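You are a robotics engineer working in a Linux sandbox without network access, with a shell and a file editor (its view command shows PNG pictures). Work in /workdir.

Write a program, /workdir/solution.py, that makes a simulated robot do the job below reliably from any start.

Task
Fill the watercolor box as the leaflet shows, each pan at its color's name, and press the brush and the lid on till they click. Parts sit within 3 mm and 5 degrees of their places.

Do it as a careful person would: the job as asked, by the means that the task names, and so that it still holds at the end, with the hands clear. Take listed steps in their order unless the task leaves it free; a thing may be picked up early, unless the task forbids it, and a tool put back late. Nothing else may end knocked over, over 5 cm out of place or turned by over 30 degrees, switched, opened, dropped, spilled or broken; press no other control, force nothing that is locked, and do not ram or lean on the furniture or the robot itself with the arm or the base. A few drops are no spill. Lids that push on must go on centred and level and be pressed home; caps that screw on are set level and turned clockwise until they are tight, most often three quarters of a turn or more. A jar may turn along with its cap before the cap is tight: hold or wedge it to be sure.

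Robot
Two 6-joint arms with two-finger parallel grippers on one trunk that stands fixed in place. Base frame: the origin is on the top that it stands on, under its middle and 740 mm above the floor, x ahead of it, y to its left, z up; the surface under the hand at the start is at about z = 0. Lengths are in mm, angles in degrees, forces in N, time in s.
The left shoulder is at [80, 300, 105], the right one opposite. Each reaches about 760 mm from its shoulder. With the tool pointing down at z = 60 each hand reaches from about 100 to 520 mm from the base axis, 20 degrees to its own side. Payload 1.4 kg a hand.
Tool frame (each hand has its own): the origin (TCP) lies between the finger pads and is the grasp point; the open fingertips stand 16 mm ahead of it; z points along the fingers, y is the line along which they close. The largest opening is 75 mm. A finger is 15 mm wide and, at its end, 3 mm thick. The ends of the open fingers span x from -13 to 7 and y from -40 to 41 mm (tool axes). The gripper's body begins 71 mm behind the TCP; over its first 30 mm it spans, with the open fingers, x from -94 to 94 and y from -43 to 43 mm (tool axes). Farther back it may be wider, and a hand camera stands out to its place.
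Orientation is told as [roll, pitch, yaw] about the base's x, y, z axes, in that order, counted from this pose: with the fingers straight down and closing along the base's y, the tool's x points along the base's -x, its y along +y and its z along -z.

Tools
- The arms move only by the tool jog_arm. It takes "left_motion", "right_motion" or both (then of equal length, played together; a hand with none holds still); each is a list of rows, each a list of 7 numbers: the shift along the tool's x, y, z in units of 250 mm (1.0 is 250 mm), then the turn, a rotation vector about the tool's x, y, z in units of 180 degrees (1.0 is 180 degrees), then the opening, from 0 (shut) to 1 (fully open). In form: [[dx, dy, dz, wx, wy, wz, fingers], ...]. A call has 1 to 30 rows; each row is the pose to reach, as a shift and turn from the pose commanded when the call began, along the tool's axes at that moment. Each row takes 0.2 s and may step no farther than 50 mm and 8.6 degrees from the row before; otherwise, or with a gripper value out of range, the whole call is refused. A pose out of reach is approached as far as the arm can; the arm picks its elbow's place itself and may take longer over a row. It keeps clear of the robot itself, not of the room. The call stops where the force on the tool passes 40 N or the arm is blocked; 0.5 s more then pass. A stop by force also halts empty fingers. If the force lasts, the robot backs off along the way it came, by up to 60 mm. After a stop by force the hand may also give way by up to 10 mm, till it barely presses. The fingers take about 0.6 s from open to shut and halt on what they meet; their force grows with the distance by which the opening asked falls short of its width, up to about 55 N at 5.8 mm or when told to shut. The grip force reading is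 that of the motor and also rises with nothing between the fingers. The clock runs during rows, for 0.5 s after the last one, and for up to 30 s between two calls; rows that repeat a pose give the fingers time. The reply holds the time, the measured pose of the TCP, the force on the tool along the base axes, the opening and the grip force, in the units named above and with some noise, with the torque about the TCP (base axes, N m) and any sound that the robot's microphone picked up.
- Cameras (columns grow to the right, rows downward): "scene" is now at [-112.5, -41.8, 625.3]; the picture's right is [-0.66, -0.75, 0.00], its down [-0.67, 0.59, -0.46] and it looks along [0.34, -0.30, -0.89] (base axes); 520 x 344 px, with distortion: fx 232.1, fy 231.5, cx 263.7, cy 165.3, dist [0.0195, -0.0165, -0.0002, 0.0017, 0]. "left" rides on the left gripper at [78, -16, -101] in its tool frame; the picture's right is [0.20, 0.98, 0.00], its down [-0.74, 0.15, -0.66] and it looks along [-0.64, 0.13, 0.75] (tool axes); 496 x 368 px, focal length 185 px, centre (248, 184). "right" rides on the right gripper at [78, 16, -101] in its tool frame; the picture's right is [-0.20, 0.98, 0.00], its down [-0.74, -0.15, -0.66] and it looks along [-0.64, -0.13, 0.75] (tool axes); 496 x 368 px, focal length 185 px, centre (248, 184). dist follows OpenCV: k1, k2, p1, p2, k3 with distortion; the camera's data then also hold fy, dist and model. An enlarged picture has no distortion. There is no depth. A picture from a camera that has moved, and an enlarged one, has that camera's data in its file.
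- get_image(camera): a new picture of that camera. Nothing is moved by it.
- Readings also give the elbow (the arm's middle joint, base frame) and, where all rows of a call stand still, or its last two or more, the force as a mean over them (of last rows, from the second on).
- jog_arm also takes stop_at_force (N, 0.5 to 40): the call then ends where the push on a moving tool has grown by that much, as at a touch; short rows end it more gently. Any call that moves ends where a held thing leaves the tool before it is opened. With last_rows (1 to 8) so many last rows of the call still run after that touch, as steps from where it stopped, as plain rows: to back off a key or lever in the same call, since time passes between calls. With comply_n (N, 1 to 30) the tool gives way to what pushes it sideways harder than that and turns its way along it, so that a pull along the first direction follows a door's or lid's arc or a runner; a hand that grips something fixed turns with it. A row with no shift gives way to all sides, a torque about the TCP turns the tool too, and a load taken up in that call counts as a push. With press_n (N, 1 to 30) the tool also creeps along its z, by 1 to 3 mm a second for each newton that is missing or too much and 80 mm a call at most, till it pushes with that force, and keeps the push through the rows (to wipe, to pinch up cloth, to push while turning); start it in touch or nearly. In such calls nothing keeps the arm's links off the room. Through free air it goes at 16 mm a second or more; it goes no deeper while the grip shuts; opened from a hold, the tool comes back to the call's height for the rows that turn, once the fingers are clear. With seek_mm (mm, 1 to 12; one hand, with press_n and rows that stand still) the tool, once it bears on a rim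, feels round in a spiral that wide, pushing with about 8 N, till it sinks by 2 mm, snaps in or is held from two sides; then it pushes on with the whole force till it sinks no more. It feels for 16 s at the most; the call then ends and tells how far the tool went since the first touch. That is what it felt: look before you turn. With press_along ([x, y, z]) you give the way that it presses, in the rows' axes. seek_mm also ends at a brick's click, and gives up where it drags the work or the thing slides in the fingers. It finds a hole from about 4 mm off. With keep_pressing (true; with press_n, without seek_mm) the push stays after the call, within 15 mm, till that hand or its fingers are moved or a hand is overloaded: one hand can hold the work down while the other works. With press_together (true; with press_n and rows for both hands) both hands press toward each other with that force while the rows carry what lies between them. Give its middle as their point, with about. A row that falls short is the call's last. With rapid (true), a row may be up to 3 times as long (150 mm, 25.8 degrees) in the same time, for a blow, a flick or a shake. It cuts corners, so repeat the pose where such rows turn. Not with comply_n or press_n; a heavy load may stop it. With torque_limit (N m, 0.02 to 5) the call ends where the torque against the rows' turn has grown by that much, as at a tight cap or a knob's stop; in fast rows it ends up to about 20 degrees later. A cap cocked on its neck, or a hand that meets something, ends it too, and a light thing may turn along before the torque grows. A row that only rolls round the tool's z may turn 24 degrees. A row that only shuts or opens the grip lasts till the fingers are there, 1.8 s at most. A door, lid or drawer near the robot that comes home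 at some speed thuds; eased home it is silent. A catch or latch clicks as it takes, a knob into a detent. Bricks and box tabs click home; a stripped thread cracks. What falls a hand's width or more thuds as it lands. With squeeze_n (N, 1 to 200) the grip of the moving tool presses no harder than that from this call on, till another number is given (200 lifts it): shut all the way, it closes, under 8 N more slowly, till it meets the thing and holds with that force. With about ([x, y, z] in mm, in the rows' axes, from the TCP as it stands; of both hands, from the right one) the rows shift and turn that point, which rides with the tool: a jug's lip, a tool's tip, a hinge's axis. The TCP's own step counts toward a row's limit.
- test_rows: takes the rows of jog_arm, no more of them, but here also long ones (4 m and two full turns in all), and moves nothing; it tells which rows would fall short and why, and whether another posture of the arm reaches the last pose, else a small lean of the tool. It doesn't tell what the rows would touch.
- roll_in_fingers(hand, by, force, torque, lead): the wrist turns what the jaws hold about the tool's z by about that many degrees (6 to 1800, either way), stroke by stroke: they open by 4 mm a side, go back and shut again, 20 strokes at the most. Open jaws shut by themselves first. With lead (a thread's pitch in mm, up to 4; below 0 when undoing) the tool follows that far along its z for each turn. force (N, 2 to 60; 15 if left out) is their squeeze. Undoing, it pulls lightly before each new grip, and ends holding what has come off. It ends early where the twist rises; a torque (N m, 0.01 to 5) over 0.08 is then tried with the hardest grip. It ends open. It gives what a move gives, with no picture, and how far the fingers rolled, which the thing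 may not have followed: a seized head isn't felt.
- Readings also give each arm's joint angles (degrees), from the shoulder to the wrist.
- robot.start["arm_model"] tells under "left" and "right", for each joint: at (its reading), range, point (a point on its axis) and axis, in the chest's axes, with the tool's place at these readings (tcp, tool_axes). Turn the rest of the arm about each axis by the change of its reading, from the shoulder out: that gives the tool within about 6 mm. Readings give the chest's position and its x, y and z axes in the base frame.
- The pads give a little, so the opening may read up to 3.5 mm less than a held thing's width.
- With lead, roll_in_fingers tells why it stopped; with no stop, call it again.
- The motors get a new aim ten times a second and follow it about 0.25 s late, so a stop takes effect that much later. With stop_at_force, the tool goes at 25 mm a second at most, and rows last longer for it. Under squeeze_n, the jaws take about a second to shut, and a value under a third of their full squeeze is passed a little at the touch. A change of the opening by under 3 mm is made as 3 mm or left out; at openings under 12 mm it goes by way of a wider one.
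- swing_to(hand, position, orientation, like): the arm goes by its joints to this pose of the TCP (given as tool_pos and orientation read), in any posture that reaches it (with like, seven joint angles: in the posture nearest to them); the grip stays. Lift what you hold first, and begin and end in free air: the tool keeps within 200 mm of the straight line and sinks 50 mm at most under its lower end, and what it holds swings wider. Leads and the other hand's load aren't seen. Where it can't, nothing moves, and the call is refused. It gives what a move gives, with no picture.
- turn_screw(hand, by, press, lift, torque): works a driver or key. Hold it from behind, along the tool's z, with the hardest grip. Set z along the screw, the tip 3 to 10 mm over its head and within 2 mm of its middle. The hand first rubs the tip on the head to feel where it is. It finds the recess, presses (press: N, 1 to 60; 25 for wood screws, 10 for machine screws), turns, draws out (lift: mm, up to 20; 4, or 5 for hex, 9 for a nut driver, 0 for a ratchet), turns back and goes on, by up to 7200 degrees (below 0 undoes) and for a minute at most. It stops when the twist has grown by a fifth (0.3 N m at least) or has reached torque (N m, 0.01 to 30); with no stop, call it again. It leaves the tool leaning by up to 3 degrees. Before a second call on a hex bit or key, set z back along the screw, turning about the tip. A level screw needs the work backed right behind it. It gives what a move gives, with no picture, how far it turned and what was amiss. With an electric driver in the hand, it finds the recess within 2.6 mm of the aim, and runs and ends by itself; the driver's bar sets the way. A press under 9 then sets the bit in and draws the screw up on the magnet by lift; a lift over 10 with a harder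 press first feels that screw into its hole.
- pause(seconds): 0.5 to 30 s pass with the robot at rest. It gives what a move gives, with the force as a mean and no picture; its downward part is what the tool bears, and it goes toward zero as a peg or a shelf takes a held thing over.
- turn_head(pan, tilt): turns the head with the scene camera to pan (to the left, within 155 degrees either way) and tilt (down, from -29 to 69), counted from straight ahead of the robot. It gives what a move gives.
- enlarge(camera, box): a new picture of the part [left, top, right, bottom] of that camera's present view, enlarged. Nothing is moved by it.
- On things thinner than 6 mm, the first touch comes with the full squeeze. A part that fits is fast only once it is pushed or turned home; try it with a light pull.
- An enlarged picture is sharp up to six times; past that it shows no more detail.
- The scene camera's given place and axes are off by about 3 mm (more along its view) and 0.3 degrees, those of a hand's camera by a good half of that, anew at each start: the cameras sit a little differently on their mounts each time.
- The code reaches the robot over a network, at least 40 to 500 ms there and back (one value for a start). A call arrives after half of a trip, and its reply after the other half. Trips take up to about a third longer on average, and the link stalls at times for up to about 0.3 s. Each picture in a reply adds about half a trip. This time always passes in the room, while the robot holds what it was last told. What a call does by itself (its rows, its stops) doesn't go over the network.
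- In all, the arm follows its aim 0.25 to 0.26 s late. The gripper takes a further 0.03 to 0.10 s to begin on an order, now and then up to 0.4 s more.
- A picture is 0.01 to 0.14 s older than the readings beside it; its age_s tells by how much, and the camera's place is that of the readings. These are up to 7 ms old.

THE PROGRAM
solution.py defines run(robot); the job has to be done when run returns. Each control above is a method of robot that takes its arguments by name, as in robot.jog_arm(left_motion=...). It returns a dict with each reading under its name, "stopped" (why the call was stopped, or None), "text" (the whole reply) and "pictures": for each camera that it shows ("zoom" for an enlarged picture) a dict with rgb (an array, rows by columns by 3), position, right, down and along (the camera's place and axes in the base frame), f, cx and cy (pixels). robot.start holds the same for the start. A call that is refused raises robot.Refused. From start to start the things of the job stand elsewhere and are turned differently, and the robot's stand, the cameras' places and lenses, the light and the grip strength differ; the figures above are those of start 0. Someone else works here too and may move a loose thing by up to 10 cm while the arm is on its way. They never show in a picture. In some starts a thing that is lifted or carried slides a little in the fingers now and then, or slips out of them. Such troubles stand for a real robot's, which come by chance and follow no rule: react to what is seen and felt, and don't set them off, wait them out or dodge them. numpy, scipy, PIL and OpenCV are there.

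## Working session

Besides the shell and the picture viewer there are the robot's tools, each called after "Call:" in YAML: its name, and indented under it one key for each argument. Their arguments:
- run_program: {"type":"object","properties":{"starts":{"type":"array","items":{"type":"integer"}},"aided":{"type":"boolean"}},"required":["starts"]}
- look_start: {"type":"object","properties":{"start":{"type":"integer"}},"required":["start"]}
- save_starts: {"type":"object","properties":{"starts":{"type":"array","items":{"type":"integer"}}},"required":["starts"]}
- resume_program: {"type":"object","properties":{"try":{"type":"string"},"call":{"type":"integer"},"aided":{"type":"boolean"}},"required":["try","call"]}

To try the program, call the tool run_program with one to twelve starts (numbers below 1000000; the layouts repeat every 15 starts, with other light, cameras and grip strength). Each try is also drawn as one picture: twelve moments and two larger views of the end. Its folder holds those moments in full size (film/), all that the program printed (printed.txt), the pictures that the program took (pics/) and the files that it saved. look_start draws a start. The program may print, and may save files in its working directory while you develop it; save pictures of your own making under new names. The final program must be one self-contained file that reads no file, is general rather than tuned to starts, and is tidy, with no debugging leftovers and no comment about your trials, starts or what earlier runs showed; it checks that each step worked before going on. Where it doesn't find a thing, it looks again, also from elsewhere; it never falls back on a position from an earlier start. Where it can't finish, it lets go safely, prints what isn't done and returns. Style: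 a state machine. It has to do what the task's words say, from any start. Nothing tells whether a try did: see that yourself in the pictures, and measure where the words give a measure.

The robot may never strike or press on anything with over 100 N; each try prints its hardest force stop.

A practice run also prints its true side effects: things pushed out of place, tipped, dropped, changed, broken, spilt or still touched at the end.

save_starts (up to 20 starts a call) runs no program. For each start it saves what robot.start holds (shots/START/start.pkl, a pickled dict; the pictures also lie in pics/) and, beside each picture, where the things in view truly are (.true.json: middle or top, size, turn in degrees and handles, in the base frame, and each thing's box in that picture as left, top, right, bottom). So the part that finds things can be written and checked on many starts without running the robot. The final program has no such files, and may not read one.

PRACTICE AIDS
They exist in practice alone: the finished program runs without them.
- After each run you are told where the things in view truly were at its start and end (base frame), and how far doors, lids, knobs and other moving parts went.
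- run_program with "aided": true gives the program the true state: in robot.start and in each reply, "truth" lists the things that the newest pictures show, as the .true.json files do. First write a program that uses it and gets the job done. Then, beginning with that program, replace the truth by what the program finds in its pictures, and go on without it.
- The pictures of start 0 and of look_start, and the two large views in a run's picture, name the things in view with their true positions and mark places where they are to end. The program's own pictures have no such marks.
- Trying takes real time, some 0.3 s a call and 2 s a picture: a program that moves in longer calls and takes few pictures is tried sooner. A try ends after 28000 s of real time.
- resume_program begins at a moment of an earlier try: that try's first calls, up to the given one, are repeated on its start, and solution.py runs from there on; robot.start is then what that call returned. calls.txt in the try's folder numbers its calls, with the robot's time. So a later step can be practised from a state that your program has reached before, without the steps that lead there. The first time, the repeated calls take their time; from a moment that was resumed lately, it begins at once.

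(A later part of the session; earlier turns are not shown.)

View /workdir/pics/a.png

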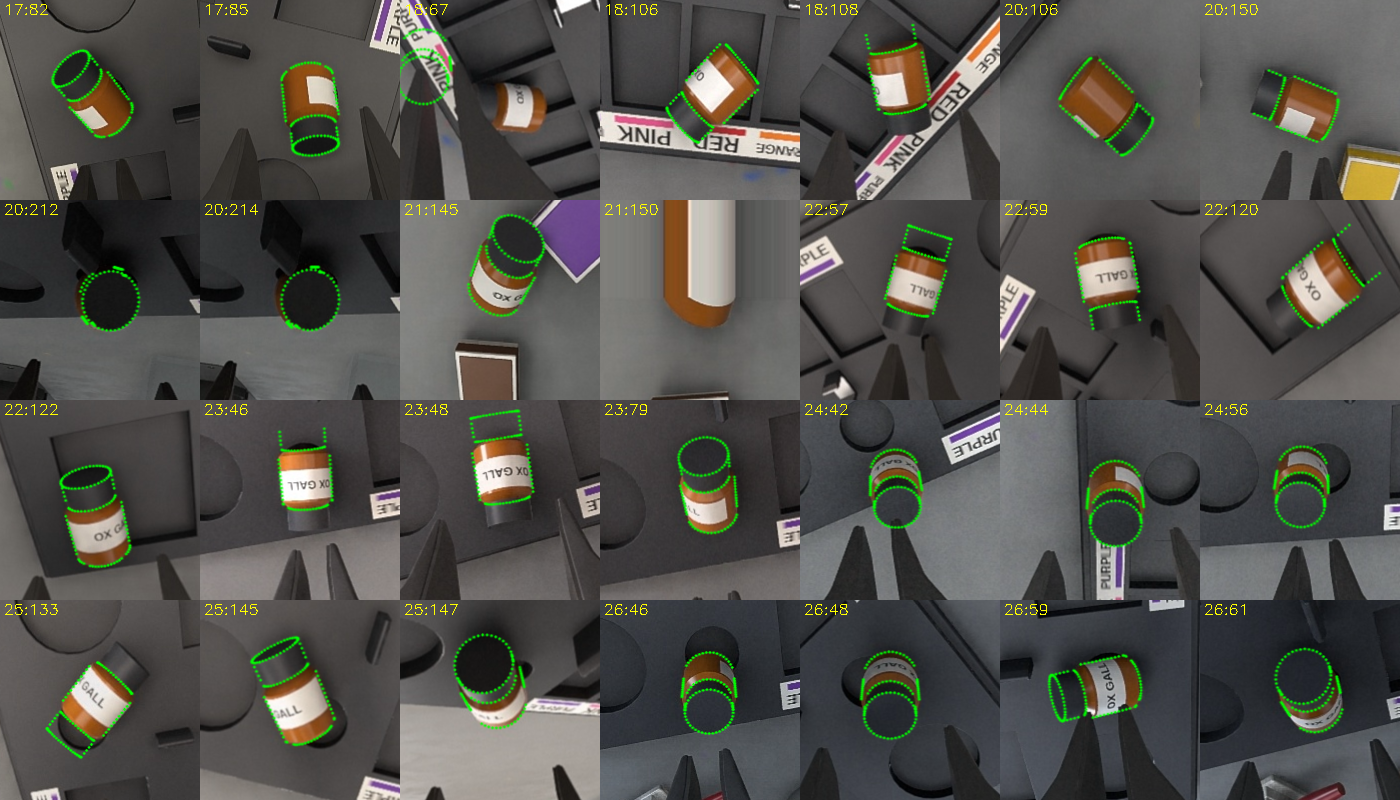

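```bash
cd /workdir; ls src; wc -l src/*.py; grep -n "def rummage" -A75 src/p4b_finding.py
```

```text
p1_geometry.py
p2_pictures.py
p3_things.py
p4_outlines.py
p4b_finding.py
p5_arm.py
p6_planner.py
p7_bench.py
p8_plans.py
p9_job.py
   195 src/p1_geometry.py
   115 src/p2_pictures.py
   187 src/p3_things.py
   277 src/p4_outlines.py
   224 src/p4b_finding.py
   224 src/p5_arm.py
   186 src/p6_planner.py
   422 src/p7_bench.py
   226 src/p8_plans.py
   485 src/p9_job.py
  2541 total
157:def rummage(view, kind, guess, cover, taken):
158-    """Fit a part that lies in any way near a guess, but not at the points that are taken."""
159-    outline, layer, chance = OUTLINES[kind], LAYERS[kind], np.random.default_rng(0)
160-    scale, middle = view.focal / np.linalg.norm((view.camera - guess)[:3, 3]), BLOCKS[kind][0][0]
161-    poses, tilt = (guess @ middle)[None], 130 if kind == "vial" else 40
162-    for count, spread, blur in ((40000, (20, 20, 8, tilt, tilt, 60), 2 if kind == "vial" else 1.2),
163-                                (200, (4, 4, 4, 14, 14, 10), 1), (100, (2, 2, 4, 8, 8, 6), 0.6)):
164-        motions = chance.normal(size=(count, 6)) * spread * chance.uniform(0.1, 1, (count, 1))
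165-        shifts, turns = nudge(motions * (1, 1, 1, 0, 0, 0)), nudge(motions * (0, 0, 0, 1, 1, 1))
166-        poses = (shifts @ poses[:, None] @ turns).reshape(-1, 4, 4)
167-        poses = poses[cdist(poses[:, :3, 3], taken).min(1) > 15]
168-        contrasts = outline_contrast(view, outline[::1 + len(outline) // 60],
169-                                     poses @ inverse(middle), blur * scale, layer)
170-        if kind == "vial":  # its cap hardly shows against the deck
171-            contrasts += 1.5 * amber_match(view, poses @ inverse(middle))
172-        poses = poses[np.argsort(-contrasts)[:60]]
173-    return max((fit_outline(view, outline, pose @ inverse(middle), (3, 3, 3, 8, 8, 8), 2, cover,
174-                            layer) for pose in poses[:30:3]), key=lambda fit: fit.merit)
175-
176-
177-# The red, green and blue light that each paint gives back, counted in that of the bare top.
178-PAINTS = {
179-    "yellow": (3.41, 2.47, 0.09), "orange": (3.25, 0.87, 0.11), "red": (2.53, 0.07, 0.10),
180-    "pink": (3.15, 0.38, 1.14), "purple": (0.72, 0.20, 1.53), "blue": (0.11, 0.44, 2.13),
181-    "teal": (0.07, 1.52, 1.50), "green": (0.16, 1.41, 0.26), "brown": (0.73, 0.32, 0.17),
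182-    "black": (0.11, 0.10, 0.11),
183-}
184-
185-
186-def paint_of(view, pose, table):
187-    """The name of the paint in the pan at this pose, or None if it is like none of them."""
188-    pixels = view.show(carry(pose, grid(np.linspace(-7, 7, 5), np.linspace(-12, 12, 7), (14,))))
189-    gains, glares = grid(np.linspace(0.75, 1.27, 5), (0, 0.04, 0.1, 0.17, 0.25, 0.35)).T[..., None]
190-    lights = np.array(list(PAINTS.values()))[:, None] * gains + glares
191-    misses = np.minimum(table * lights ** (1 / 2.2), 254) - np.median(sample(view.rgb, pixels), 0)
192-    misses = np.linalg.norm(misses, axis=-1).min(1) / table.mean()
193-    return list(PAINTS)[misses.argmin()] if misses.min() < 0.25 else None
194-
195-
196-def find_leaflet(view, free, cover):
197-    """The fit of the leaflet's sheet: bright paper with darker things around it."""
198-    paper = features(view, ground_colour(view, (300, 0), 240, free))["light"]
199-    face, inner, outer = (
200-        carry(LEAFLET_SHEET @ shift(0, LEAFLET_HEIGHT / 2), np.pad(points, ((0, 0), (0, 1))))
201-        for points in (patch((400, 280), (0, 0), 45), ring((385, 265), 30), ring((455, 335), 30)))
202-
203-    def score(poses):
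204-        total = 0
205-        for points, weight, level in ((face, 1, 0.5), (inner, 1.5, 0.5), (outer, -1, 0.25)):
206-            pixels = view.show(carry(poses, points))
207-            seen = sample(free, pixels) * view.holds(pixels)
208-            total = total + weight * (seen * (sample(paper, pixels) - level)).mean(1)
209-        return total
210-
211-    def fit(pose):
212-        return fit_outline(view, OUTLINES["leaflet"], pose, (20, 20, 3, 2, 2, 5), 22, cover)
213-
214-    def worth(found):
215-        return found.share * found.merit + score(found.pose[None])[0] / 3
216-
217-    poses = flat(*grid(np.arange(200, 901, 25), np.arange(-700, 701, 25), np.arange(0, 360, 8)).T)
218-    poses = poses[(poses[:, :3, 1] * poses[:, :3, 3]).sum(1) > -60]  # those that face the robot
219-    scores = np.concatenate([score(part) for part in np.array_split(poses, 30)])
220-    best = max(map(fit, poses[np.argsort(-scores)[:30]]), key=worth)
221-    for motion in np.random.default_rng(0).normal(size=(60, 6)) * (15, 15, 8, 4, 3, 3):
222-        if best.share < 0.9:  # it may stand askew
223-            best = max(best, fit(best.pose @ nudge(motion)), key=worth)
224-    return best
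```

```bash
cd /workdir/dev; cat t19.py; echo ------; cat t18.py; echo -----; grep -n "amber\|STRAY" ../src/*.py
```

```text
from lib import *
import os,re
ims=[]; R=[]
for r in sorted(glob.glob('/workdir/runs/050_*')):
    run=os.path.basename(r); D=data(run)
    for l in open(r+'/log.txt'):
        m=re.match(r'\s*(\d+).*see_astray (\w+) mid \[([^\]]*)\].*true \[([^\]]*)\] yaw \S+ tilt (\d+)',l)
        if not m: continue
        n=int(m[1]); c=np.array(m[4].split(','),float); g=np.array(m[3].split(),float); tilt=int(m[5])
        if np.hypot(*(c-g)[:2])>55: continue
        d=[d for d in D if d[0]==n and d[1]!='scene'][-1]; v=unpack(d[2]); cov=cover_of(d[1],d[3],d[4],blocks_of('tray',d[6]['tray'])[:1])
        guess=shift(*g[:2]+(6,-5),DECK*(c[2]>17))
        f=rummage(v,'vial',guess,cov,[(0,0,0)]); am=amber_match(v,f.pose[None])[0]
        print(run,n,m[2],'%.2f/%.2f am %.2f'%(f.share,f.sight,am),(carry(f.pose,(0,0,15))-c).round(),'tilt %.0f/%d'%(tilt_of(f.pose),tilt),flush=True)
        px=v.show(c); im=cv2.getRectSubPix(overlay(v,OUTLINES['vial'],f.pose,1),(200,200),tuple(map(float,np.clip(px,0,v.size)))); cv2.putText(im,f'{run[9:]}:{n}',(3,14),0,.5,(0,255,255),1); ims.append(im)
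sheet(ims,'a.png',7)
------
from lib import *
import os
# head-camera search for the stray vial
for r in sorted(glob.glob('/workdir/runs/050_*')):
    run=os.path.basename(r); D=data(run); S=pickle.load(open(r+'/states.pkl','rb')); out=[]
    for d in D:
        if d[1]!='scene' or d[0]<45: continue
        t=d[4]['amber vial']
        if t['tilt']<20: continue
        n=max(k for k in S if k<=d[0]); B=bench_at(run,n); v=unpack(d[2]); free=past_robot(v,list(fake_arms(int(run[9:]),d[3]).values()))
        vial=part(B,'vial'); vial.lost=True; vial.missed=[]; vial.tries=1
        for p in B.parts:
            if p is not vial and p.lost: p.lost=False; p.pose=shift(2000)
        table=ground_colour(v,(300,0),240,free); maps=features(v,table); fr=B.without_leaflet(v,free)
        ps=likely_poses(v,maps,fr,STRAY_VIAL,AREA); c=np.array(t['centre']); c0=v.on_level(v.show(c),10)
        res=[]
        for p in ps:
            vial.lost=True; B.take_note(v,vial,p)
            sc=sample(maps['amber'],v.show(carry(p,np.c_[STRAY_VIAL.marks[0][2],np.full(100,10)]))).mean()
            res.append(('T' if np.hypot(*(p[:2,3]-c0[:2]))<18 else 'f')+('%.2f'%sc)[1:]+('' if not vial.lost else 'x'))
        out.append(f'{d[0]}:'+','.join(res)+' free%d'%sample(fr,v.show(c)))
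    print(run,*out[:3],sep='  ',flush=True)
-----
../src/p2_pictures.py:73:                     "amber": white + 5 * np.maximum(red - green, 0)}[kind]
../src/p4_outlines.py:112:    """The amber glass and the dark cap, also as they show from beneath."""
../src/p4_outlines.py:152:LAYERS = {"tray": "white", "pan": "white", "vial": "amber", "cup": "colour", "dish": "colour",
../src/p4_outlines.py:246:        fine = "colour" if layer == "amber" and span < 1.2 else layer
../src/p4b_finding.py:17:        "amber": np.minimum(-np.diff(shades).max(2) - 0.1, 1.35 - most) / 0.08,
../src/p4b_finding.py:70:STRAY_VIAL = Pattern("vial", 2, range(1), 10, 0.0, [  # in whatever way it may have fallen
../src/p4b_finding.py:71:    ("amber", 10, patch((20, 20), (0, 0), 2)), ("not amber", 10, ring(48, 2))])
../src/p4b_finding.py:144:def amber_match(view, poses):
../src/p4b_finding.py:145:    """For each pose of the vial, how well the glass beside its label shows amber, and no more."""
../src/p4b_finding.py:153:    amber = np.clip(sample(view.layer("red"), view.show(carry(poses, spots[:, :3, 3]))) - 0.7, 0, 1)
../src/p4b_finding.py:154:    return 1 - np.average(abs(amber - np.tile(glass, 8)), 1, facing)
../src/p4b_finding.py:171:            contrasts += 1.5 * amber_match(view, poses @ inverse(middle))
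../src/p7_bench.py:175:                for pose in likely_poses(view, maps, free, STRAY_VIAL, area):
```

```bash
cd /workdir; sed -n 1,156p src/p4b_finding.py; cat src/p7_bench.py
```

```text
# ---------------------------------------------------------------------------------------------
# Finding things on the table
# ---------------------------------------------------------------------------------------------

def features(view, table):
    """Maps from 0 to 1 of what a picture shows; table is the colour of the bare top."""
    white, shades = view.layer("white", 0.6), view.layer("colour", 0.6) / np.sqrt(table + 5)
    least, most = shades.min(2), shades.max(2)
    square = np.ones((5, 5), np.uint8)
    edges = cv2.morphologyEx(white, cv2.MORPH_GRADIENT, square[2:, 2:])
    maps = {
        "line": cv2.morphologyEx(white, cv2.MORPH_TOPHAT, square),
        "edge": edges / 0.8,
        "light": (least - 1.03) / 0.12,
        "dark": (0.93 - most) / 0.12,
        "red": (shades[..., 0] - shades[..., 1] - 0.04) / 0.12,
        "amber": np.minimum(-np.diff(shades).max(2) - 0.1, 1.35 - most) / 0.08,
        "vivid": (most - least - 0.15) / 0.1,
        "bare": np.min([(0.1 - most + least) / 0.04, (0.25 - abs(least - 0.97)) / 0.08,
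                        (0.8 - edges) / 0.4], 0),
    }
    return {name: np.clip(image, 0, 1, out=image) for name, image in maps.items()}


def ring(size, step):
    return loop(size, (0, 0, 0), step)[:, :2]


def patch(size, at, step):
    return grid(*[np.arange(step - s, s, 2 * step) / 2 for s in size]) + at


@dataclass
class Pattern:
    """How a kind of thing looks from above."""
    kind: str
    step: float
    yaws: range
    count: int  # how many of the likeliest places to look into
    share: float  # of its edges, how many have to show there
    marks: list  # features, each with the height and the points at which it shows


PATTERNS = [
    Pattern("tray", 5, range(0, 360, 5), 3, 0.6, [
        ("dark", DECK, patch((250, 20), (0, 0), 5)),
        ("dark", DECK, np.vstack([patch((90, 10), (80, y), 5) for y in (58, -58)])),
        ("not dark", DECK, patch((140, 10), (-44, 58), 5)),
        ("not dark", DECK, patch((140, 10), (-44, -58), 5)), ("bare", 7, ring((295, 175), 5))]),
    Pattern("pan", 1.5, range(0, 180, 10), 16, 0.48, [
        ("line", 14, side) for side in np.split(ring((22.5, 34.5), 1.15), [20, 50, 70])] + [
        ("not line", 14, patch((12, 24), (0, 0), 1.5))]),
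    Pattern("pan", 2.5, range(0, 180, 12), 12, 0.45, [
        ("vivid", 14, patch((17.5, 30), (0, 0), 2.5)), ("not vivid", 14, ring((30, 42), 2.5))]),
    Pattern("vial", 2, range(1), 6, 0.55, [
        ("dark", 30, ring(11, 2)), ("red", 18, ring(18, 2)), ("bare", 15, ring(56, 2))]),
    Pattern("dish", 2, range(0, 90, 10), 4, 0.7, [
        ("light", 18, side) for side in np.split(ring((40, 40), 2), 4)] + [
        ("bare", 9, ring((70, 70), 3))]),
    Pattern("brush", 2.5, range(0, 180, 4), 4, 0.55, [
        ("red", BRUSH_AXIS, patch((50, 5), (x, 0), 2.5)) for x in (-27, 27)] + [
        ("not red", BRUSH_AXIS, patch((100, 5), (0, y), 2.5)) for y in (12, -12)]),
    Pattern("cup", 1.5, range(1), 14, 0.4, [
        ("edge", 28, arc) for arc in np.array_split(ring(35, 1.5), 4)] + [
        ("bare", 14, ring(76, 3))]),
    Pattern("lid", 3, range(0, 180, 6), 5, 0.65, [
        ("dark", 50, patch((30, 9), (x, 0), 3)) for x in (-17, 17)] + [
        ("bare", 50, side) for side in np.split(ring((104, 60), 4), [26, 41, 67])]),
]
STRAY_VIAL = Pattern("vial", 2, range(1), 10, 0.0, [  # in whatever way it may have fallen
    ("amber", 10, patch((20, 20), (0, 0), 2)), ("not amber", 10, ring(48, 2))])


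def likely_poses(view, maps, free, pattern, area):
    """The level poses in an area (two corners) at which the picture looks most like a pattern."""
    plans = []
    xs, ys = (np.arange(low, high, pattern.step) for low, high in np.transpose(area))
    for name, z, _ in pattern.marks:
        pixels = view.show(np.stack(np.meshgrid(xs, ys, z, indexing="ij"), -1)[:, :, 0])
        values, negated = sample(maps[name.split()[-1]], pixels), name.startswith("not")
        unseen = np.float32(0.6 if negated or name == "bare" else 0.1)
        plans.append(np.where(sample(free, pixels) * view.holds(pixels),
                              1 - values if negated else values, unseen))
    best, yaws = np.zeros((2, len(xs), len(ys)), np.float32)
    for yaw in pattern.yaws:
        scores = 1.0
        for plan, (_, _, points) in zip(plans, pattern.marks):
            cells = np.round(points @ turn(Z, yaw)[:2, :2].T / pattern.step).astype(int)
            half = abs(cells).max(0)
            kernel = np.zeros(2 * half + 1, np.float32)
            np.add.at(kernel, tuple((cells + half).T), 1 / len(cells))
            scores = scores * cv2.filter2D(plan, -1, kernel)
        yaws[scores > best] = yaw
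        best = np.maximum(best, scores)
    poses, near = [], int(22 / pattern.step)
    while len(poses) < pattern.count and best.max() > 0.1:
        i, j = np.unravel_index(best.argmax(), best.shape)
        poses.append(flat(xs[i], ys[j], yaws[i, j]))
        best[max(i - near, 0):i + near, max(j - near, 0):j + near] = 0
    if pattern.kind == "brush":  # only its red part was looked for, which lies off its middle
        return [pose @ flat(x, 0, yaw, BRUSH_AXIS) for pose in poses
                for x, yaw in ((19, 0), (-19, 180))]
    return poses


def settle(view, kind, pose, reach, twist, spread, cover, outline):
    """Fit a thing that lies within reach (mm) and twist (degrees) of the pose."""
    layer, scale = LAYERS[kind], view.focal / np.linalg.norm((view.camera - pose)[:3, 3])
    step = max(reach / 9, 1.0, 1.3 / scale)
    turns = int(np.radians(twist) * abs(outline[:, :2]).max() / step / 1.5 + 0.7)
    shifts = np.linspace(-reach, reach, 2 * int(reach / step) + 1)
    yaws = np.linspace(-twist, twist, 2 * turns + 1) * (turns > 0)
    poses = pose @ flat(*grid(shifts, shifts, yaws).T)
    contrasts = outline_contrast(view, outline[::1 + len(outline) // 120], poses,
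                                 float(np.clip(round(step * scale / 1.5), 1, 4)), layer)
    fits = []
    for _ in range(1 + int(reach / 10)):
        best = poses[contrasts.argmax()]
        contrasts[np.hypot(*(poses - best)[:, :2, 3].T) < 2.5 * step] = -1
        fits.append(fit_outline(view, outline, best, spread, 1.5 * step, cover, layer))
    fit = best_of(fits)
    if kind == "brush":  # the wrong way round, it has no brown bristles beyond a bare ferrule
        points = carry(fit.pose, grid((47, 63), (0,), (3,)))
        ferrule, bristles = sample(view.layer("red"), view.show(points))
        fit.share *= 1.0 if bristles > ferrule + 0.5 else 0.7
    return fit


def hunt(view, outline, guess, spread, cover):
    """Fit the tray where it may lie some centimetres and degrees off the guess."""
    chance, best = np.random.default_rng(0), Fit(guess, 0.0, 0.0, None)
    for scale, blur in ((1, 4), (1, 3), (0.5, 3), (0.3, 2)):
        poses = best.pose @ nudge(chance.normal(size=(750, 6)) * scale * spread)
        contrasts = outline_contrast(view, outline[::1 + len(outline) // 120], poses, blur)
        fits = [fit_outline(view, outline, pose, 1.5 * spread, 8, cover)
                for pose in poses[np.argsort(-contrasts)[:3]]]
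        best = best_of([best] + [fit for fit in fits if all(
            abs(motion_of(inverse(guess) @ fit.pose) / spread)[2:5] < 4)])
        if best.share > 0.7:
            break
    return best


def amber_match(view, poses):
    """For each pose of the vial, how well the glass beside its label shows amber, and no more."""
    # Rings of points: their height and radius, how steeply they face up, and whether it is glass.
    z, radius, slope, glass = np.array([(0, 5, -90, 1), (2.8, 10, 0, 1), (18, 10, 0, 1),
                                        (20.5, 9.3, 45, 1), (26, 8.5, 0, 0), (30, 5, 90, 0)]).T
    spots = (turn(Z, np.arange(0, 360, 45))[:, None] @ flat(radius, 0, 0, z)
             @ turn(Y, -slope)).reshape(-1, 4, 4)
    eyes = carry(inverse(poses), view.camera[None, :3, 3])[:, 0]
    facing = np.maximum(eyes / np.linalg.norm(eyes, axis=1)[:, None] @ spots[:, :3, 0].T - 0.45, 0)
    amber = np.clip(sample(view.layer("red"), view.show(carry(poses, spots[:, :3, 3]))) - 0.7, 0, 1)
    return 1 - np.average(abs(amber - np.tile(glass, 8)), 1, facing)


# ---------------------------------------------------------------------------------------------
# The bench: what is known of the things on it, and the ways to look at them
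# ---------------------------------------------------------------------------------------------

AREA = ((-60, -900), (920, 900))  # the corners of the part of the table that is searched
ZOOMS = {"brush": 1.5, "lid": 2.0}  # for a close look; smaller parts take more

# Doubts in the pose of a thing
LEVEL = (3, 3, 0.3, 0.3, 0.3, 3)  # that is taken to stand level,
LOOSE = (5, 5, 3, 1, 1, 3)  # that is seen from an arm whose errors are not quite known,
UNTAUGHT = np.array([14, 14, 12, 2.5, 2.5, 3])  # or not known at all,
SHIFTED = np.array([14, 14, 1.5, 0.5, 0.5, 3])  # that may have been pushed along the table,
GRIPPED = np.array([3, 0.4, 2.5, 0.6, 4, 0.6])  # that was just gripped,
HELD = np.array([1, 0.4, 0.8, 0.4, 1.5, 0.4])  # that was seen in the grip.


def gets_past(thing, goals, blocks):
    """For each goal, whether the tray or the lid keeps clear of the blocks as it slides there."""
    ways = (np.reshape(goals, (-1, 4, 4)) - thing.pose)[:, None, :3, 3]
    rim = carry(thing.pose, loop(2 * BLOCKS[thing.kind][0][1][:2], (0, 0, 2), 15)[:, POINT])
    margin, clear = min(20, gaps(rim, 0, blocks).min() - 3), np.ones(len(ways), bool)
    for share in np.linspace(1, 0.05, 20):
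        clear[clear] = gaps(rim + share * ways[clear], 0, blocks).min(1) > margin
    return clear


class Bench:
    def __init__(self, robot):
        self.robot = robot
        self.arms = [Arm(robot, hand) for hand in SIDE]
        self.tray, self.leaflet, self.rest = (Thing(k, k) for k in ("tray", "leaflet", "rest"))
        self.parts = job_parts()
        self.leaflet_merit = -1.0  # how well the leaflet showed when its pose was taken
        self.overviews = []  # the head camera's latest pictures, each with its mask
        self.footholds = [pose[:2, 3] for pose in (np.eye(4), *map(arm_base, SIDE))]

    def blocks(self, *skip):
        return [block for thing in (self.tray, self.leaflet, self.rest, *self.parts)
                if thing.pose is not None and thing not in skip
                for block in blocks_of(thing.kind, thing.pose)]

    def deck(self):
        return blocks_of("tray", self.tray.pose)[:1]

    def box(self):
        """The blocks of the tray and of the parts that are in it."""
        return [block for thing in (self.tray, *self.seated())
                for block in blocks_of(thing.kind, thing.pose)]

    def seated(self):
        return [part for part in self.parts if part.done]

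    def latched(self):
        return [part for part in self.seated() if part.kind in LATCHED]

    def other(self, arm):
        return self.arms[1 - self.arms.index(arm)]

    def room(self, arm, *skip, other=None):
        """The room that an arm has; other is the posture of the second arm, if not its present."""
        middles, radii = self.other(arm).balls(other)
        return Room(arm, self.blocks(*skip),
                    (np.vstack([middles, POLE_BALLS[:, :3]]), np.r_[radii, POLE_BALLS[:, 3]]))

    def put(self, thing, pose, measured=False):
        """Note a thing's pose; the brush's rest, and what lies in the tray, go along with it."""
        thing.pose, thing.lost = pose, False
        sides = [np.linspace(-h, h, 2 + int(h / 18)) for h in BLOCKS[thing.kind][0][1][:2]]
        self.footholds += list(carry(pose, grid(*sides, (0,)))[:, :2])
        on_rest = thing.kind == "brush" and abs(pose[2, 3] - BRUSH_AXIS) < 3
        if on_rest and (measured or not thing.tries):
            self.rest.pose = levelled(pose) @ shift(-3)
        for part in self.seated() if thing is self.tray else ():
            part.pose = pose @ part.seat

    # Moving through free air

    def go(self, arm, postures, opening=None):
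        """Take an arm to the first of these postures that it can get to; tells whether it did."""
        balls = hand_balls(arm.hand, round(max(arm.width, opening or 0)))
        if arm.load is not None:
            balls = np.vstack([balls, load_balls(arm.load.kind, arm.held)])
        room = self.room(arm, arm.load)
        for margin, posture in itertools.product((20 if arm.looks > 1 else 30, 10), postures[:6]):
            way = room.route(posture, balls, margin)
            if way is not None:
                arm.follow(way, opening)
                return True
        return False

    def park(self, *arms, swing=0.0):
        for arm in arms:
            posture = np.r_[swing * SIDE[arm.hand], PARKED[1:]]
            if abs(arm.joints - posture).max() > 8:
                self.go(arm, [posture])

    def take(self, arm):
        """Make this the working arm: park the other, and learn its errors from the tray."""
        self.park(self.other(arm))
        if arm.taught:
            return
        tray, known = self.tray, self.tray.pose
        for rolls in ((0, 30, -30), (70, 50, 30), (-70, -50, -30)):
            arm.find_fingertips()
            if self.go(arm, vantages(self.room(arm), tray.middle, 110, rolls), OPENING):
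                self.see_tray(arm, learn=True)
        arm.taught = True
        if arm.looks < 3 or np.linalg.norm(arm.errors / ERROR_SPREADS) > 5:
            tray.lost = True
            if not self.find(tray) or apart(tray.pose, known) > 10:
                arm.forget()
                raise Trouble("the tray was moved while an arm learned from it")

    def visit(self, point, distance=150):
        """Bring a hand's camera over a point; gives that arm, or None if neither gets there."""
        for arm in self.arms[::1 if point[1] > 0 else -1]:
            if vantages(self.room(arm, other=PARKED), point, distance):
                self.take(arm)
                if self.go(arm, vantages(self.room(arm), point, distance), OPENING):
                    return arm
        return None

    # Searching

    def overview(self):
        """A sharp picture of all that the head camera sees, with its mask."""
        size = np.array(self.robot.start["pictures"]["scene"]["rgb"].shape[1::-1])
        boxes = [[int(edge) for edge in (*corner, *(corner + 0.4 * size))]
                 for corner in grid(*np.outer(size, (0, 0.3, 0.6)))]
        view = View.joined([View.of(self.robot.enlarge(camera="scene", box=box)["pictures"]["zoom"])
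                            for box in boxes])
        self.overviews = self.overviews[-2:] + [(view, past_robot(view, self.arms))]
        return self.overviews[-1]

    def find_leaflet(self):
        """Find the leaflet in the newest picture of the head camera."""
        fit = find_leaflet(*self.overviews[-1], (self.balls(*self.arms, margin=10), ()))
        if fit.merit > self.leaflet_merit:
            self.leaflet.pose, self.leaflet_merit = fit.pose, fit.merit
< truncated lines 296-304 >
... if len(seen) > 2:
            cv2.fillConvexPoly(free, cv2.convexHull(view.pixels(seen).astype(np.int32)), 0)
        return free

    def search(self, view, free, arm=None):
        """Note where a picture, of the head camera or of this arm's, shows things that are lost."""
        middle, area, spread = (300, 0), AREA, LEVEL
        cover = self.balls(*self.arms, margin=5), ()
        if arm is not None:
            middle = view.on_level(view.show(carry(arm.pose, (0, 0, 100))), 0)[:2]
            area, spread, cover = middle + np.array([[-190], [190]]), LOOSE, self.cover(arm)
        table = ground_colour(view, middle, 240, free)
        maps, free = features(view, table), self.without_leaflet(view, free)
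        things = [self.tray, *self.parts]
        for pattern in PATTERNS:
            kind = pattern.kind
            lost = {thing.name: thing for thing in things if thing.kind == kind and thing.lost}
            if not lost or kind == "tray" and arm is not None:
                continue
            reach, twist = 4 if kind == "pan" else 12, 0.7 * pattern.yaws.step * (kind not in ROUND)
            fits = [settle(view, kind, pose, reach, twist, spread, cover, self.outline(kind))
                    for pose in likely_poses(view, maps, free, pattern, area)]
            for fit in sorted(fits, key=lambda found: -found.share):
                name = paint_of(view, fit.pose, table) if kind == "pan" else kind
                if fit.share > pattern.share and fit.sight > 0.5 and name in lost:
                    self.take_note(view, lost[name], fit.pose)
            if "vial" in lost and lost["vial"].tries:
                for pose in likely_poses(view, maps, free, STRAY_VIAL, area):
                    self.take_note(view, lost["vial"], pose)
        view.layers.clear()

    def take_note(self, view, thing, pose):
        """Note where a lost thing shows, unless another lies there or it was missed there.

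        A small part that there was trouble with may have fallen, and even onto the tray's deck.
        """
        pose, tray = levelled(pose, BRUSH_AXIS * (thing.kind == "brush")), self.tray
        astray = thing.kind in POCKETS and thing.tries > 0 and not tray.lost
        spot = view.on_level(view.show(pose[:3, 3] + (0, 0, 10)), DECK + 10)
        if astray and gaps(spot, 10, self.deck()) < 0.1:
            pose = flat(*spot[:2], yaw_of(pose), DECK)
        known = [blocks_of(t.kind, t.pose)[0] for t in (tray, *self.parts) if not t.lost]
        if (thing.lost and all(apart(pose, miss) > 15 for miss in thing.missed)
                and (thing is tray or gaps(pose[:3, 3] + (0, 0, 10), 0, known) > 5)):
            self.put(thing, pose)
            thing.rough = (any(arm.looks for arm in self.arms) if thing is tray
                           else astray and (thing.kind == "vial" or pose[2, 3] > 0))

    def find(self, *things):
        """Look from more and more places until these things are found; tells whether they are."""
        for picture in self.pictures():
            self.search(*picture)
            if not any(thing.lost for thing in things):
                return True
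        return False

    def pictures(self):
        """Pictures with their masks: past the arms, with the hands' cameras, then to the sides."""
        for swing in (0, 60):
            self.park(*self.arms, swing=swing)
            yield self.overview()
        self.park(*self.arms)
        for spot in () if self.tray.lost else self.blind_spots():
            arm = self.visit(spot)
            if arm is not None:
                yield self.hand_picture(arm)
        self.park(*self.arms)
        pan, tilt = (float(angle) for angle in self.robot.start["head pan, tilt"])
        for aside in (35, -35):
            self.robot.turn_head(pan=pan + aside, tilt=tilt)
            picture = self.overview()
            self.robot.turn_head(pan=pan, tilt=tilt)
            yield picture

    def hand_picture(self, arm):
        view = arm.look()
        return view, past_robot(view, self.arms, 5), arm

    def blind_spots(self):
        """Where lost parts last were, and places near the things that the head camera can't see."""
        spots = grid(np.arange(40, 720, 20), np.arange(-760, 761, 20), (12,))
        for view, free in self.overviews:
            pixels = view.show(spots)
            seen = sample(self.without_leaflet(view, free), pixels) * view.holds(pixels)
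            spots = spots[seen == 0]
        spots = spots[cdist(spots[:, :2], self.footholds[:3]).min(1) > 75]
        spots = spots[gaps(spots, 0, blocks_of("leaflet", self.leaflet.pose)) > 15]
        chosen = [part.middle for part in self.parts if part.lost and part.pose is not None]
        while len(spots) and len(chosen) < 8:
            chosen.append(spots[cdist(spots[:, :2], self.footholds[3:]).min(1).argmin()])
            spots = spots[np.linalg.norm(spots - chosen[-1], axis=1) > 130]
        return chosen

    # Places on the table

    def table_spots(self):
        """Places that surely lie on the table: between those at which something stood."""
        spots = grid(np.arange(60, 800, 20), np.arange(-560, 561, 20), (0,))
        planes = ConvexHull(self.footholds).equations
        return spots[(spots[:, :2] @ planes[:, :2].T + planes[:, 2]).max(1) < 0]

    def bare_spots(self, radius, lane):
        """Places round which the table showed bare, or held only things that are now elsewhere.

        None of them lies on the blocks of the lane.
        """
        spots = self.table_spots()
        spots = spots[gaps(spots + (0, 0, 2), radius, [*self.blocks(), *ROBOT_FEET, *lane]) > 0]
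        view, free = self.overviews[-1]
        bare = features(view, ground_colour(view, (300, 0), 240, free))["bare"] * free
        view.layers.clear()
        disc = np.vstack([loop(size * radius, (0, 0, 0), 6)[:, POINT] for size in (0.4, 1, 1.6, 2)])
        points = spots[:, None] + disc
        vacated = KDTree(self.footholds[3:]).query(points[..., :2])[0] < 28
        return spots[np.maximum(sample(bare, view.show(points)), vacated).mean(1) > 0.9]

    def slides(self, thing, *skip):
        """The poses to which the tray or the lid can slide on a straight line, nearest first."""
        poses = [shift(*spot - thing.pose[:3, 3] * (1, 1, 0)) @ thing.pose
                 for spot in self.table_spots()]
        poses.sort(key=lambda pose: apart(pose, thing.pose))
        blocks = self.blocks(thing, *self.seated(), *skip) + ROBOT_FEET
        return list(itertools.compress(poses, gets_past(thing, poses, blocks)))

    # Looking from close by

    def outline(self, kind):
        return tray_outline(self.parts) if kind == "tray" else OUTLINES[kind]

    def balls(self, *arms, margin=0.0):
        balls = np.vstack([np.c_[arm.balls()] for arm in arms])
        return balls[:, :3], balls[:, 3] + margin

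    def cover(self, arm, blocks=()):
        """What may hide edges from an arm's camera: its hand, and these blocks."""
        middles, radii = self.balls(arm, margin=1)
        return (middles[20:], radii[20:]), blocks

    def see_tray(self, arm, learn=False):
        """The tray's pose as this arm's camera sees it, or None if it is not in its place."""
        tray, load, outline = self.tray, arm.load, self.outline("tray")
        cover = self.cover(arm, blocks_of(load.kind, arm.load_pose)[load.kind == "lid":]
                           if load is not None else ())
        inside = [block for part in self.seated() for block in opaque(part.kind, part.seat)]
        eye = (inverse(tray.pose) @ arm.pose @ arm.mount)[:3, 3]
        outline = outline[~hidden(eye, outline[:, POINT], None, inside)]
        for _ in range(2):
            view = arm.look()
            fit = fit_outline(view, outline, tray.pose, (4, 4, 2, 0.7, 0.7, 1), 4, cover)
            if fit.share < 0.6 or arm.looks < 3:
                wide = hunt(view, outline, tray.pose, UNTAUGHT if arm.looks < 3 else SHIFTED, cover)
                fit = wide if wide.share > fit.share + 0.08 else fit
            off = apart(fit.pose, tray.pose)
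            if (fit.share > (0.33 if off < 3 else 0.5) and fit.sight > 0.08
                    and (arm.looks < 3 or off < (22 if tray.rough else 12))):
                break
            arm.rest()
        else:
            return None
        if not learn:
            return fit.pose
        moved = arm.looks >= 3 and (tray.rough or off > 6)
        doubt = 60 if moved else 1.5
        seen = arm.learn(fit.pose, tray.pose, (doubt, doubt, 0.6, 0.2, 0.2, doubt / 4))
        if moved:
            self.put(tray, levelled(seen))
            tray.rough = False
        return seen

    def see(self, arm, thing, reach=12.0):
        """Measure a thing that lies under the hand; tells whether it is there."""
        kind = thing.kind
        if kind == "tray":
            return self.see_tray(arm, learn=True) is not None
        stance = FALLEN if thing.fallen else np.eye(4)
        known, twist = thing.pose @ inverse(stance), 12 if thing.fallen else 5 * (kind not in ROUND)
        if kind in POCKETS and (known[2, 3] > 4 or tilt_of(known) > 5):
            return False
        view = arm.look(carry(thing.pose, sights(kind)), ZOOMS.get(kind, 2 if reach > 20 else 3))
        guesses, spread = [known], LOOSE
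        if kind == "brush":  # it may lie on its rest or on the table, and point either way
            guesses = [levelled(known, z) @ way for z in {known[2, 3], BRUSH_AXIS, BRUSH_RADIUS}
                       for way in (np.eye(4), flat(-39, 0, 180))]
            spread = (5, 5, 3 if reach > 20 else 0.5, 1, 1.5 if reach > 20 else 0.5, 3)
        fit = best_of(settle(view, kind, guess, reach, twist, spread, self.cover(arm),
                             moved(OUTLINES[kind], stance)) for guess in guesses)
        seen = fit.pose
        if fit.share < 0.6 or fit.sight < 0.3 or not self.matches(view, thing, seen):
            return False
        if kind != "brush" and known[2, 3] < 4:
            doubt = 4 if arm.looks < 3 or apart(seen, known) < 10 else 100
            seen = arm.learn(seen, levelled(known), np.hypot(
                2 * fit.spread, (doubt, doubt, 0.7, 1.5, 1.5, doubt if twist else 100)))
        height = min((guess[2, 3] for guess in guesses), key=lambda z: abs(z - seen[2, 3]))
        height += (seen[2, 3] - height) * (1 if kind in ("pan", "brush") else 0.5)
        self.put(thing, flat(*seen[:2, 3], yaw_of(seen if twist else known), height) @ stance, True)
        return True

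    def matches(self, view, thing, pose):
        """Whether what shows at a pose can be this thing: a pan on the table by its paint."""
        return (thing.kind != "pan" or gaps(pose[:3, 3], 0, self.deck()) < 10
                or thing.name == paint_of(view, pose, ground_colour(view, pose[:3, 3], 50)))

    def fit_astray(self, arm, part, guess):
        """The fit of a small part near a guess, where it may lie tilted or on top of something."""
        kind, cover = part.kind, self.cover(arm, self.box())
        view = arm.look(carry(guess, sights(kind)), 2.5)
        fit = fit_outline(view, OUTLINES[kind], guess, (2, 2, 2, 3, 3, 2), 2.5, cover, LAYERS[kind])
        if fit.share < 0.8:
            taken = [other.middle for other in self.parts if other is not part and not other.lost]
            elsewhere = rummage(view, kind, guess, cover, taken)
            fit = elsewhere if elsewhere.merit > fit.merit + 0.12 else fit
        fit.pose = max(fit.pose @ twins(kind), key=lambda pose: (pose * guess)[:3, :3].sum())
        fit.share *= fit.sight > 0.3 and self.matches(view, part, fit.pose)
        return fit

    def see_astray(self, arm, part):
        """Measure a part that does not stand on the table; tells whether it is there."""
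        fit = self.fit_astray(arm, part, part.pose) if part.kind in POCKETS else None
        if fit is None or fit.share < 0.7:
            return False
        self.put(part, fit.pose)
        if part.fallen:  # its x is to point down, and on the table it lies level
            part.pose = min(fit.pose @ turn(Z, np.arange(360)), key=lambda pose: pose[2, 0])
            side = part.pose @ inverse(FALLEN)
            if tilt_of(side) < 15 and side[2, 3] < 6:
                part.pose = levelled(side) @ FALLEN
        return True

    def see_bare(self, arm, spot):
        """Whether nothing shows on the table where the held part is to be set down."""
        view, pose = arm.look(), arm.load_pose
        size = 2 * BLOCKS[arm.load.kind][0][1][:2] + 30
        points = carry(levelled(spot), np.pad(patch(size, (0, 0), 2), ((0, 0), (0, 1))))
        cover = self.cover(arm, blocks_of(arm.load.kind, pose)[arm.load.kind == "lid":])
        points = points[~hidden(view.camera[:3, 3], points, *cover) & view.holds(view.show(points))]
        bare = features(view, ground_colour(view, spot[:3, 3], 80))["bare"]
        points = points[sample(bare, view.show(points)) < 0.3]
        return (cdist(points, points) < 7).sum(1).max(initial=0) < 33

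    def see_load(self, arm, plan):
        """Measure how the part lies in the fingers; tells whether it was seen there."""
        kind, grip, first = arm.load.kind, plan.grip, plan.hold is None
        layer, outline, cover = LAYERS[kind], OUTLINES[kind], self.cover(arm, self.box())
        view = arm.look(carry(arm.load_pose, sights(kind)), ZOOMS.get(kind, 3.5))
        order = [1, 0, 2, 4, 3, 5] if grip.crosswise else list(range(6))
        hold = Fit(arm.held, 0.9, 1, GRIPPED) if first else plan.hold
        fit = fit_outline(view, outline, arm.pose @ hold.pose, hold.spread[order], 3, cover, layer)
        if fit.share < hold.share - 0.1:  # it may have slid
            slips = grid(np.arange(-14, 14.1, 1.5), (0,), np.arange(-12, 5, 1.5), (0,),
                         np.arange(-24, 25, 4), (0,))[:, order]
            pivot = shift(*carry(grip.tool, (0, 0, 10)))
            poses = arm.pose @ inverse(grip.tool) @ pivot @ nudge(slips) @ inverse(pivot)
            contrasts = outline_contrast(view, outline[::1 + len(outline) // 100], poses, 3, layer)
            slid = best_of(fit_outline(view, outline, pose, GRIPPED[order], 2, cover, layer)
                           for pose in poses[np.argsort(-contrasts)[:3]])
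            if slid.share > fit.share + 0.13:
                fit, first = slid, True
        if fit.share < 0.55:
            return False
        arm.held = inverse(arm.pose) @ fit.pose
        if first:
            plan.hold = Fit(arm.held, min(fit.share, 0.9), fit.sight, HELD)
        return True

    def see_seated(self, arm, part):
        """The fit of a part that was let go of in its pocket, as an offset from its seat."""
        part.done = True
        frame = self.see_tray(arm)
        part.done = False
        if frame is None:
            return None
        fit = self.fit_astray(arm, part, frame @ part.seat)
        fit.pose = inverse(frame @ part.seat) @ fit.pose
        return fit
```

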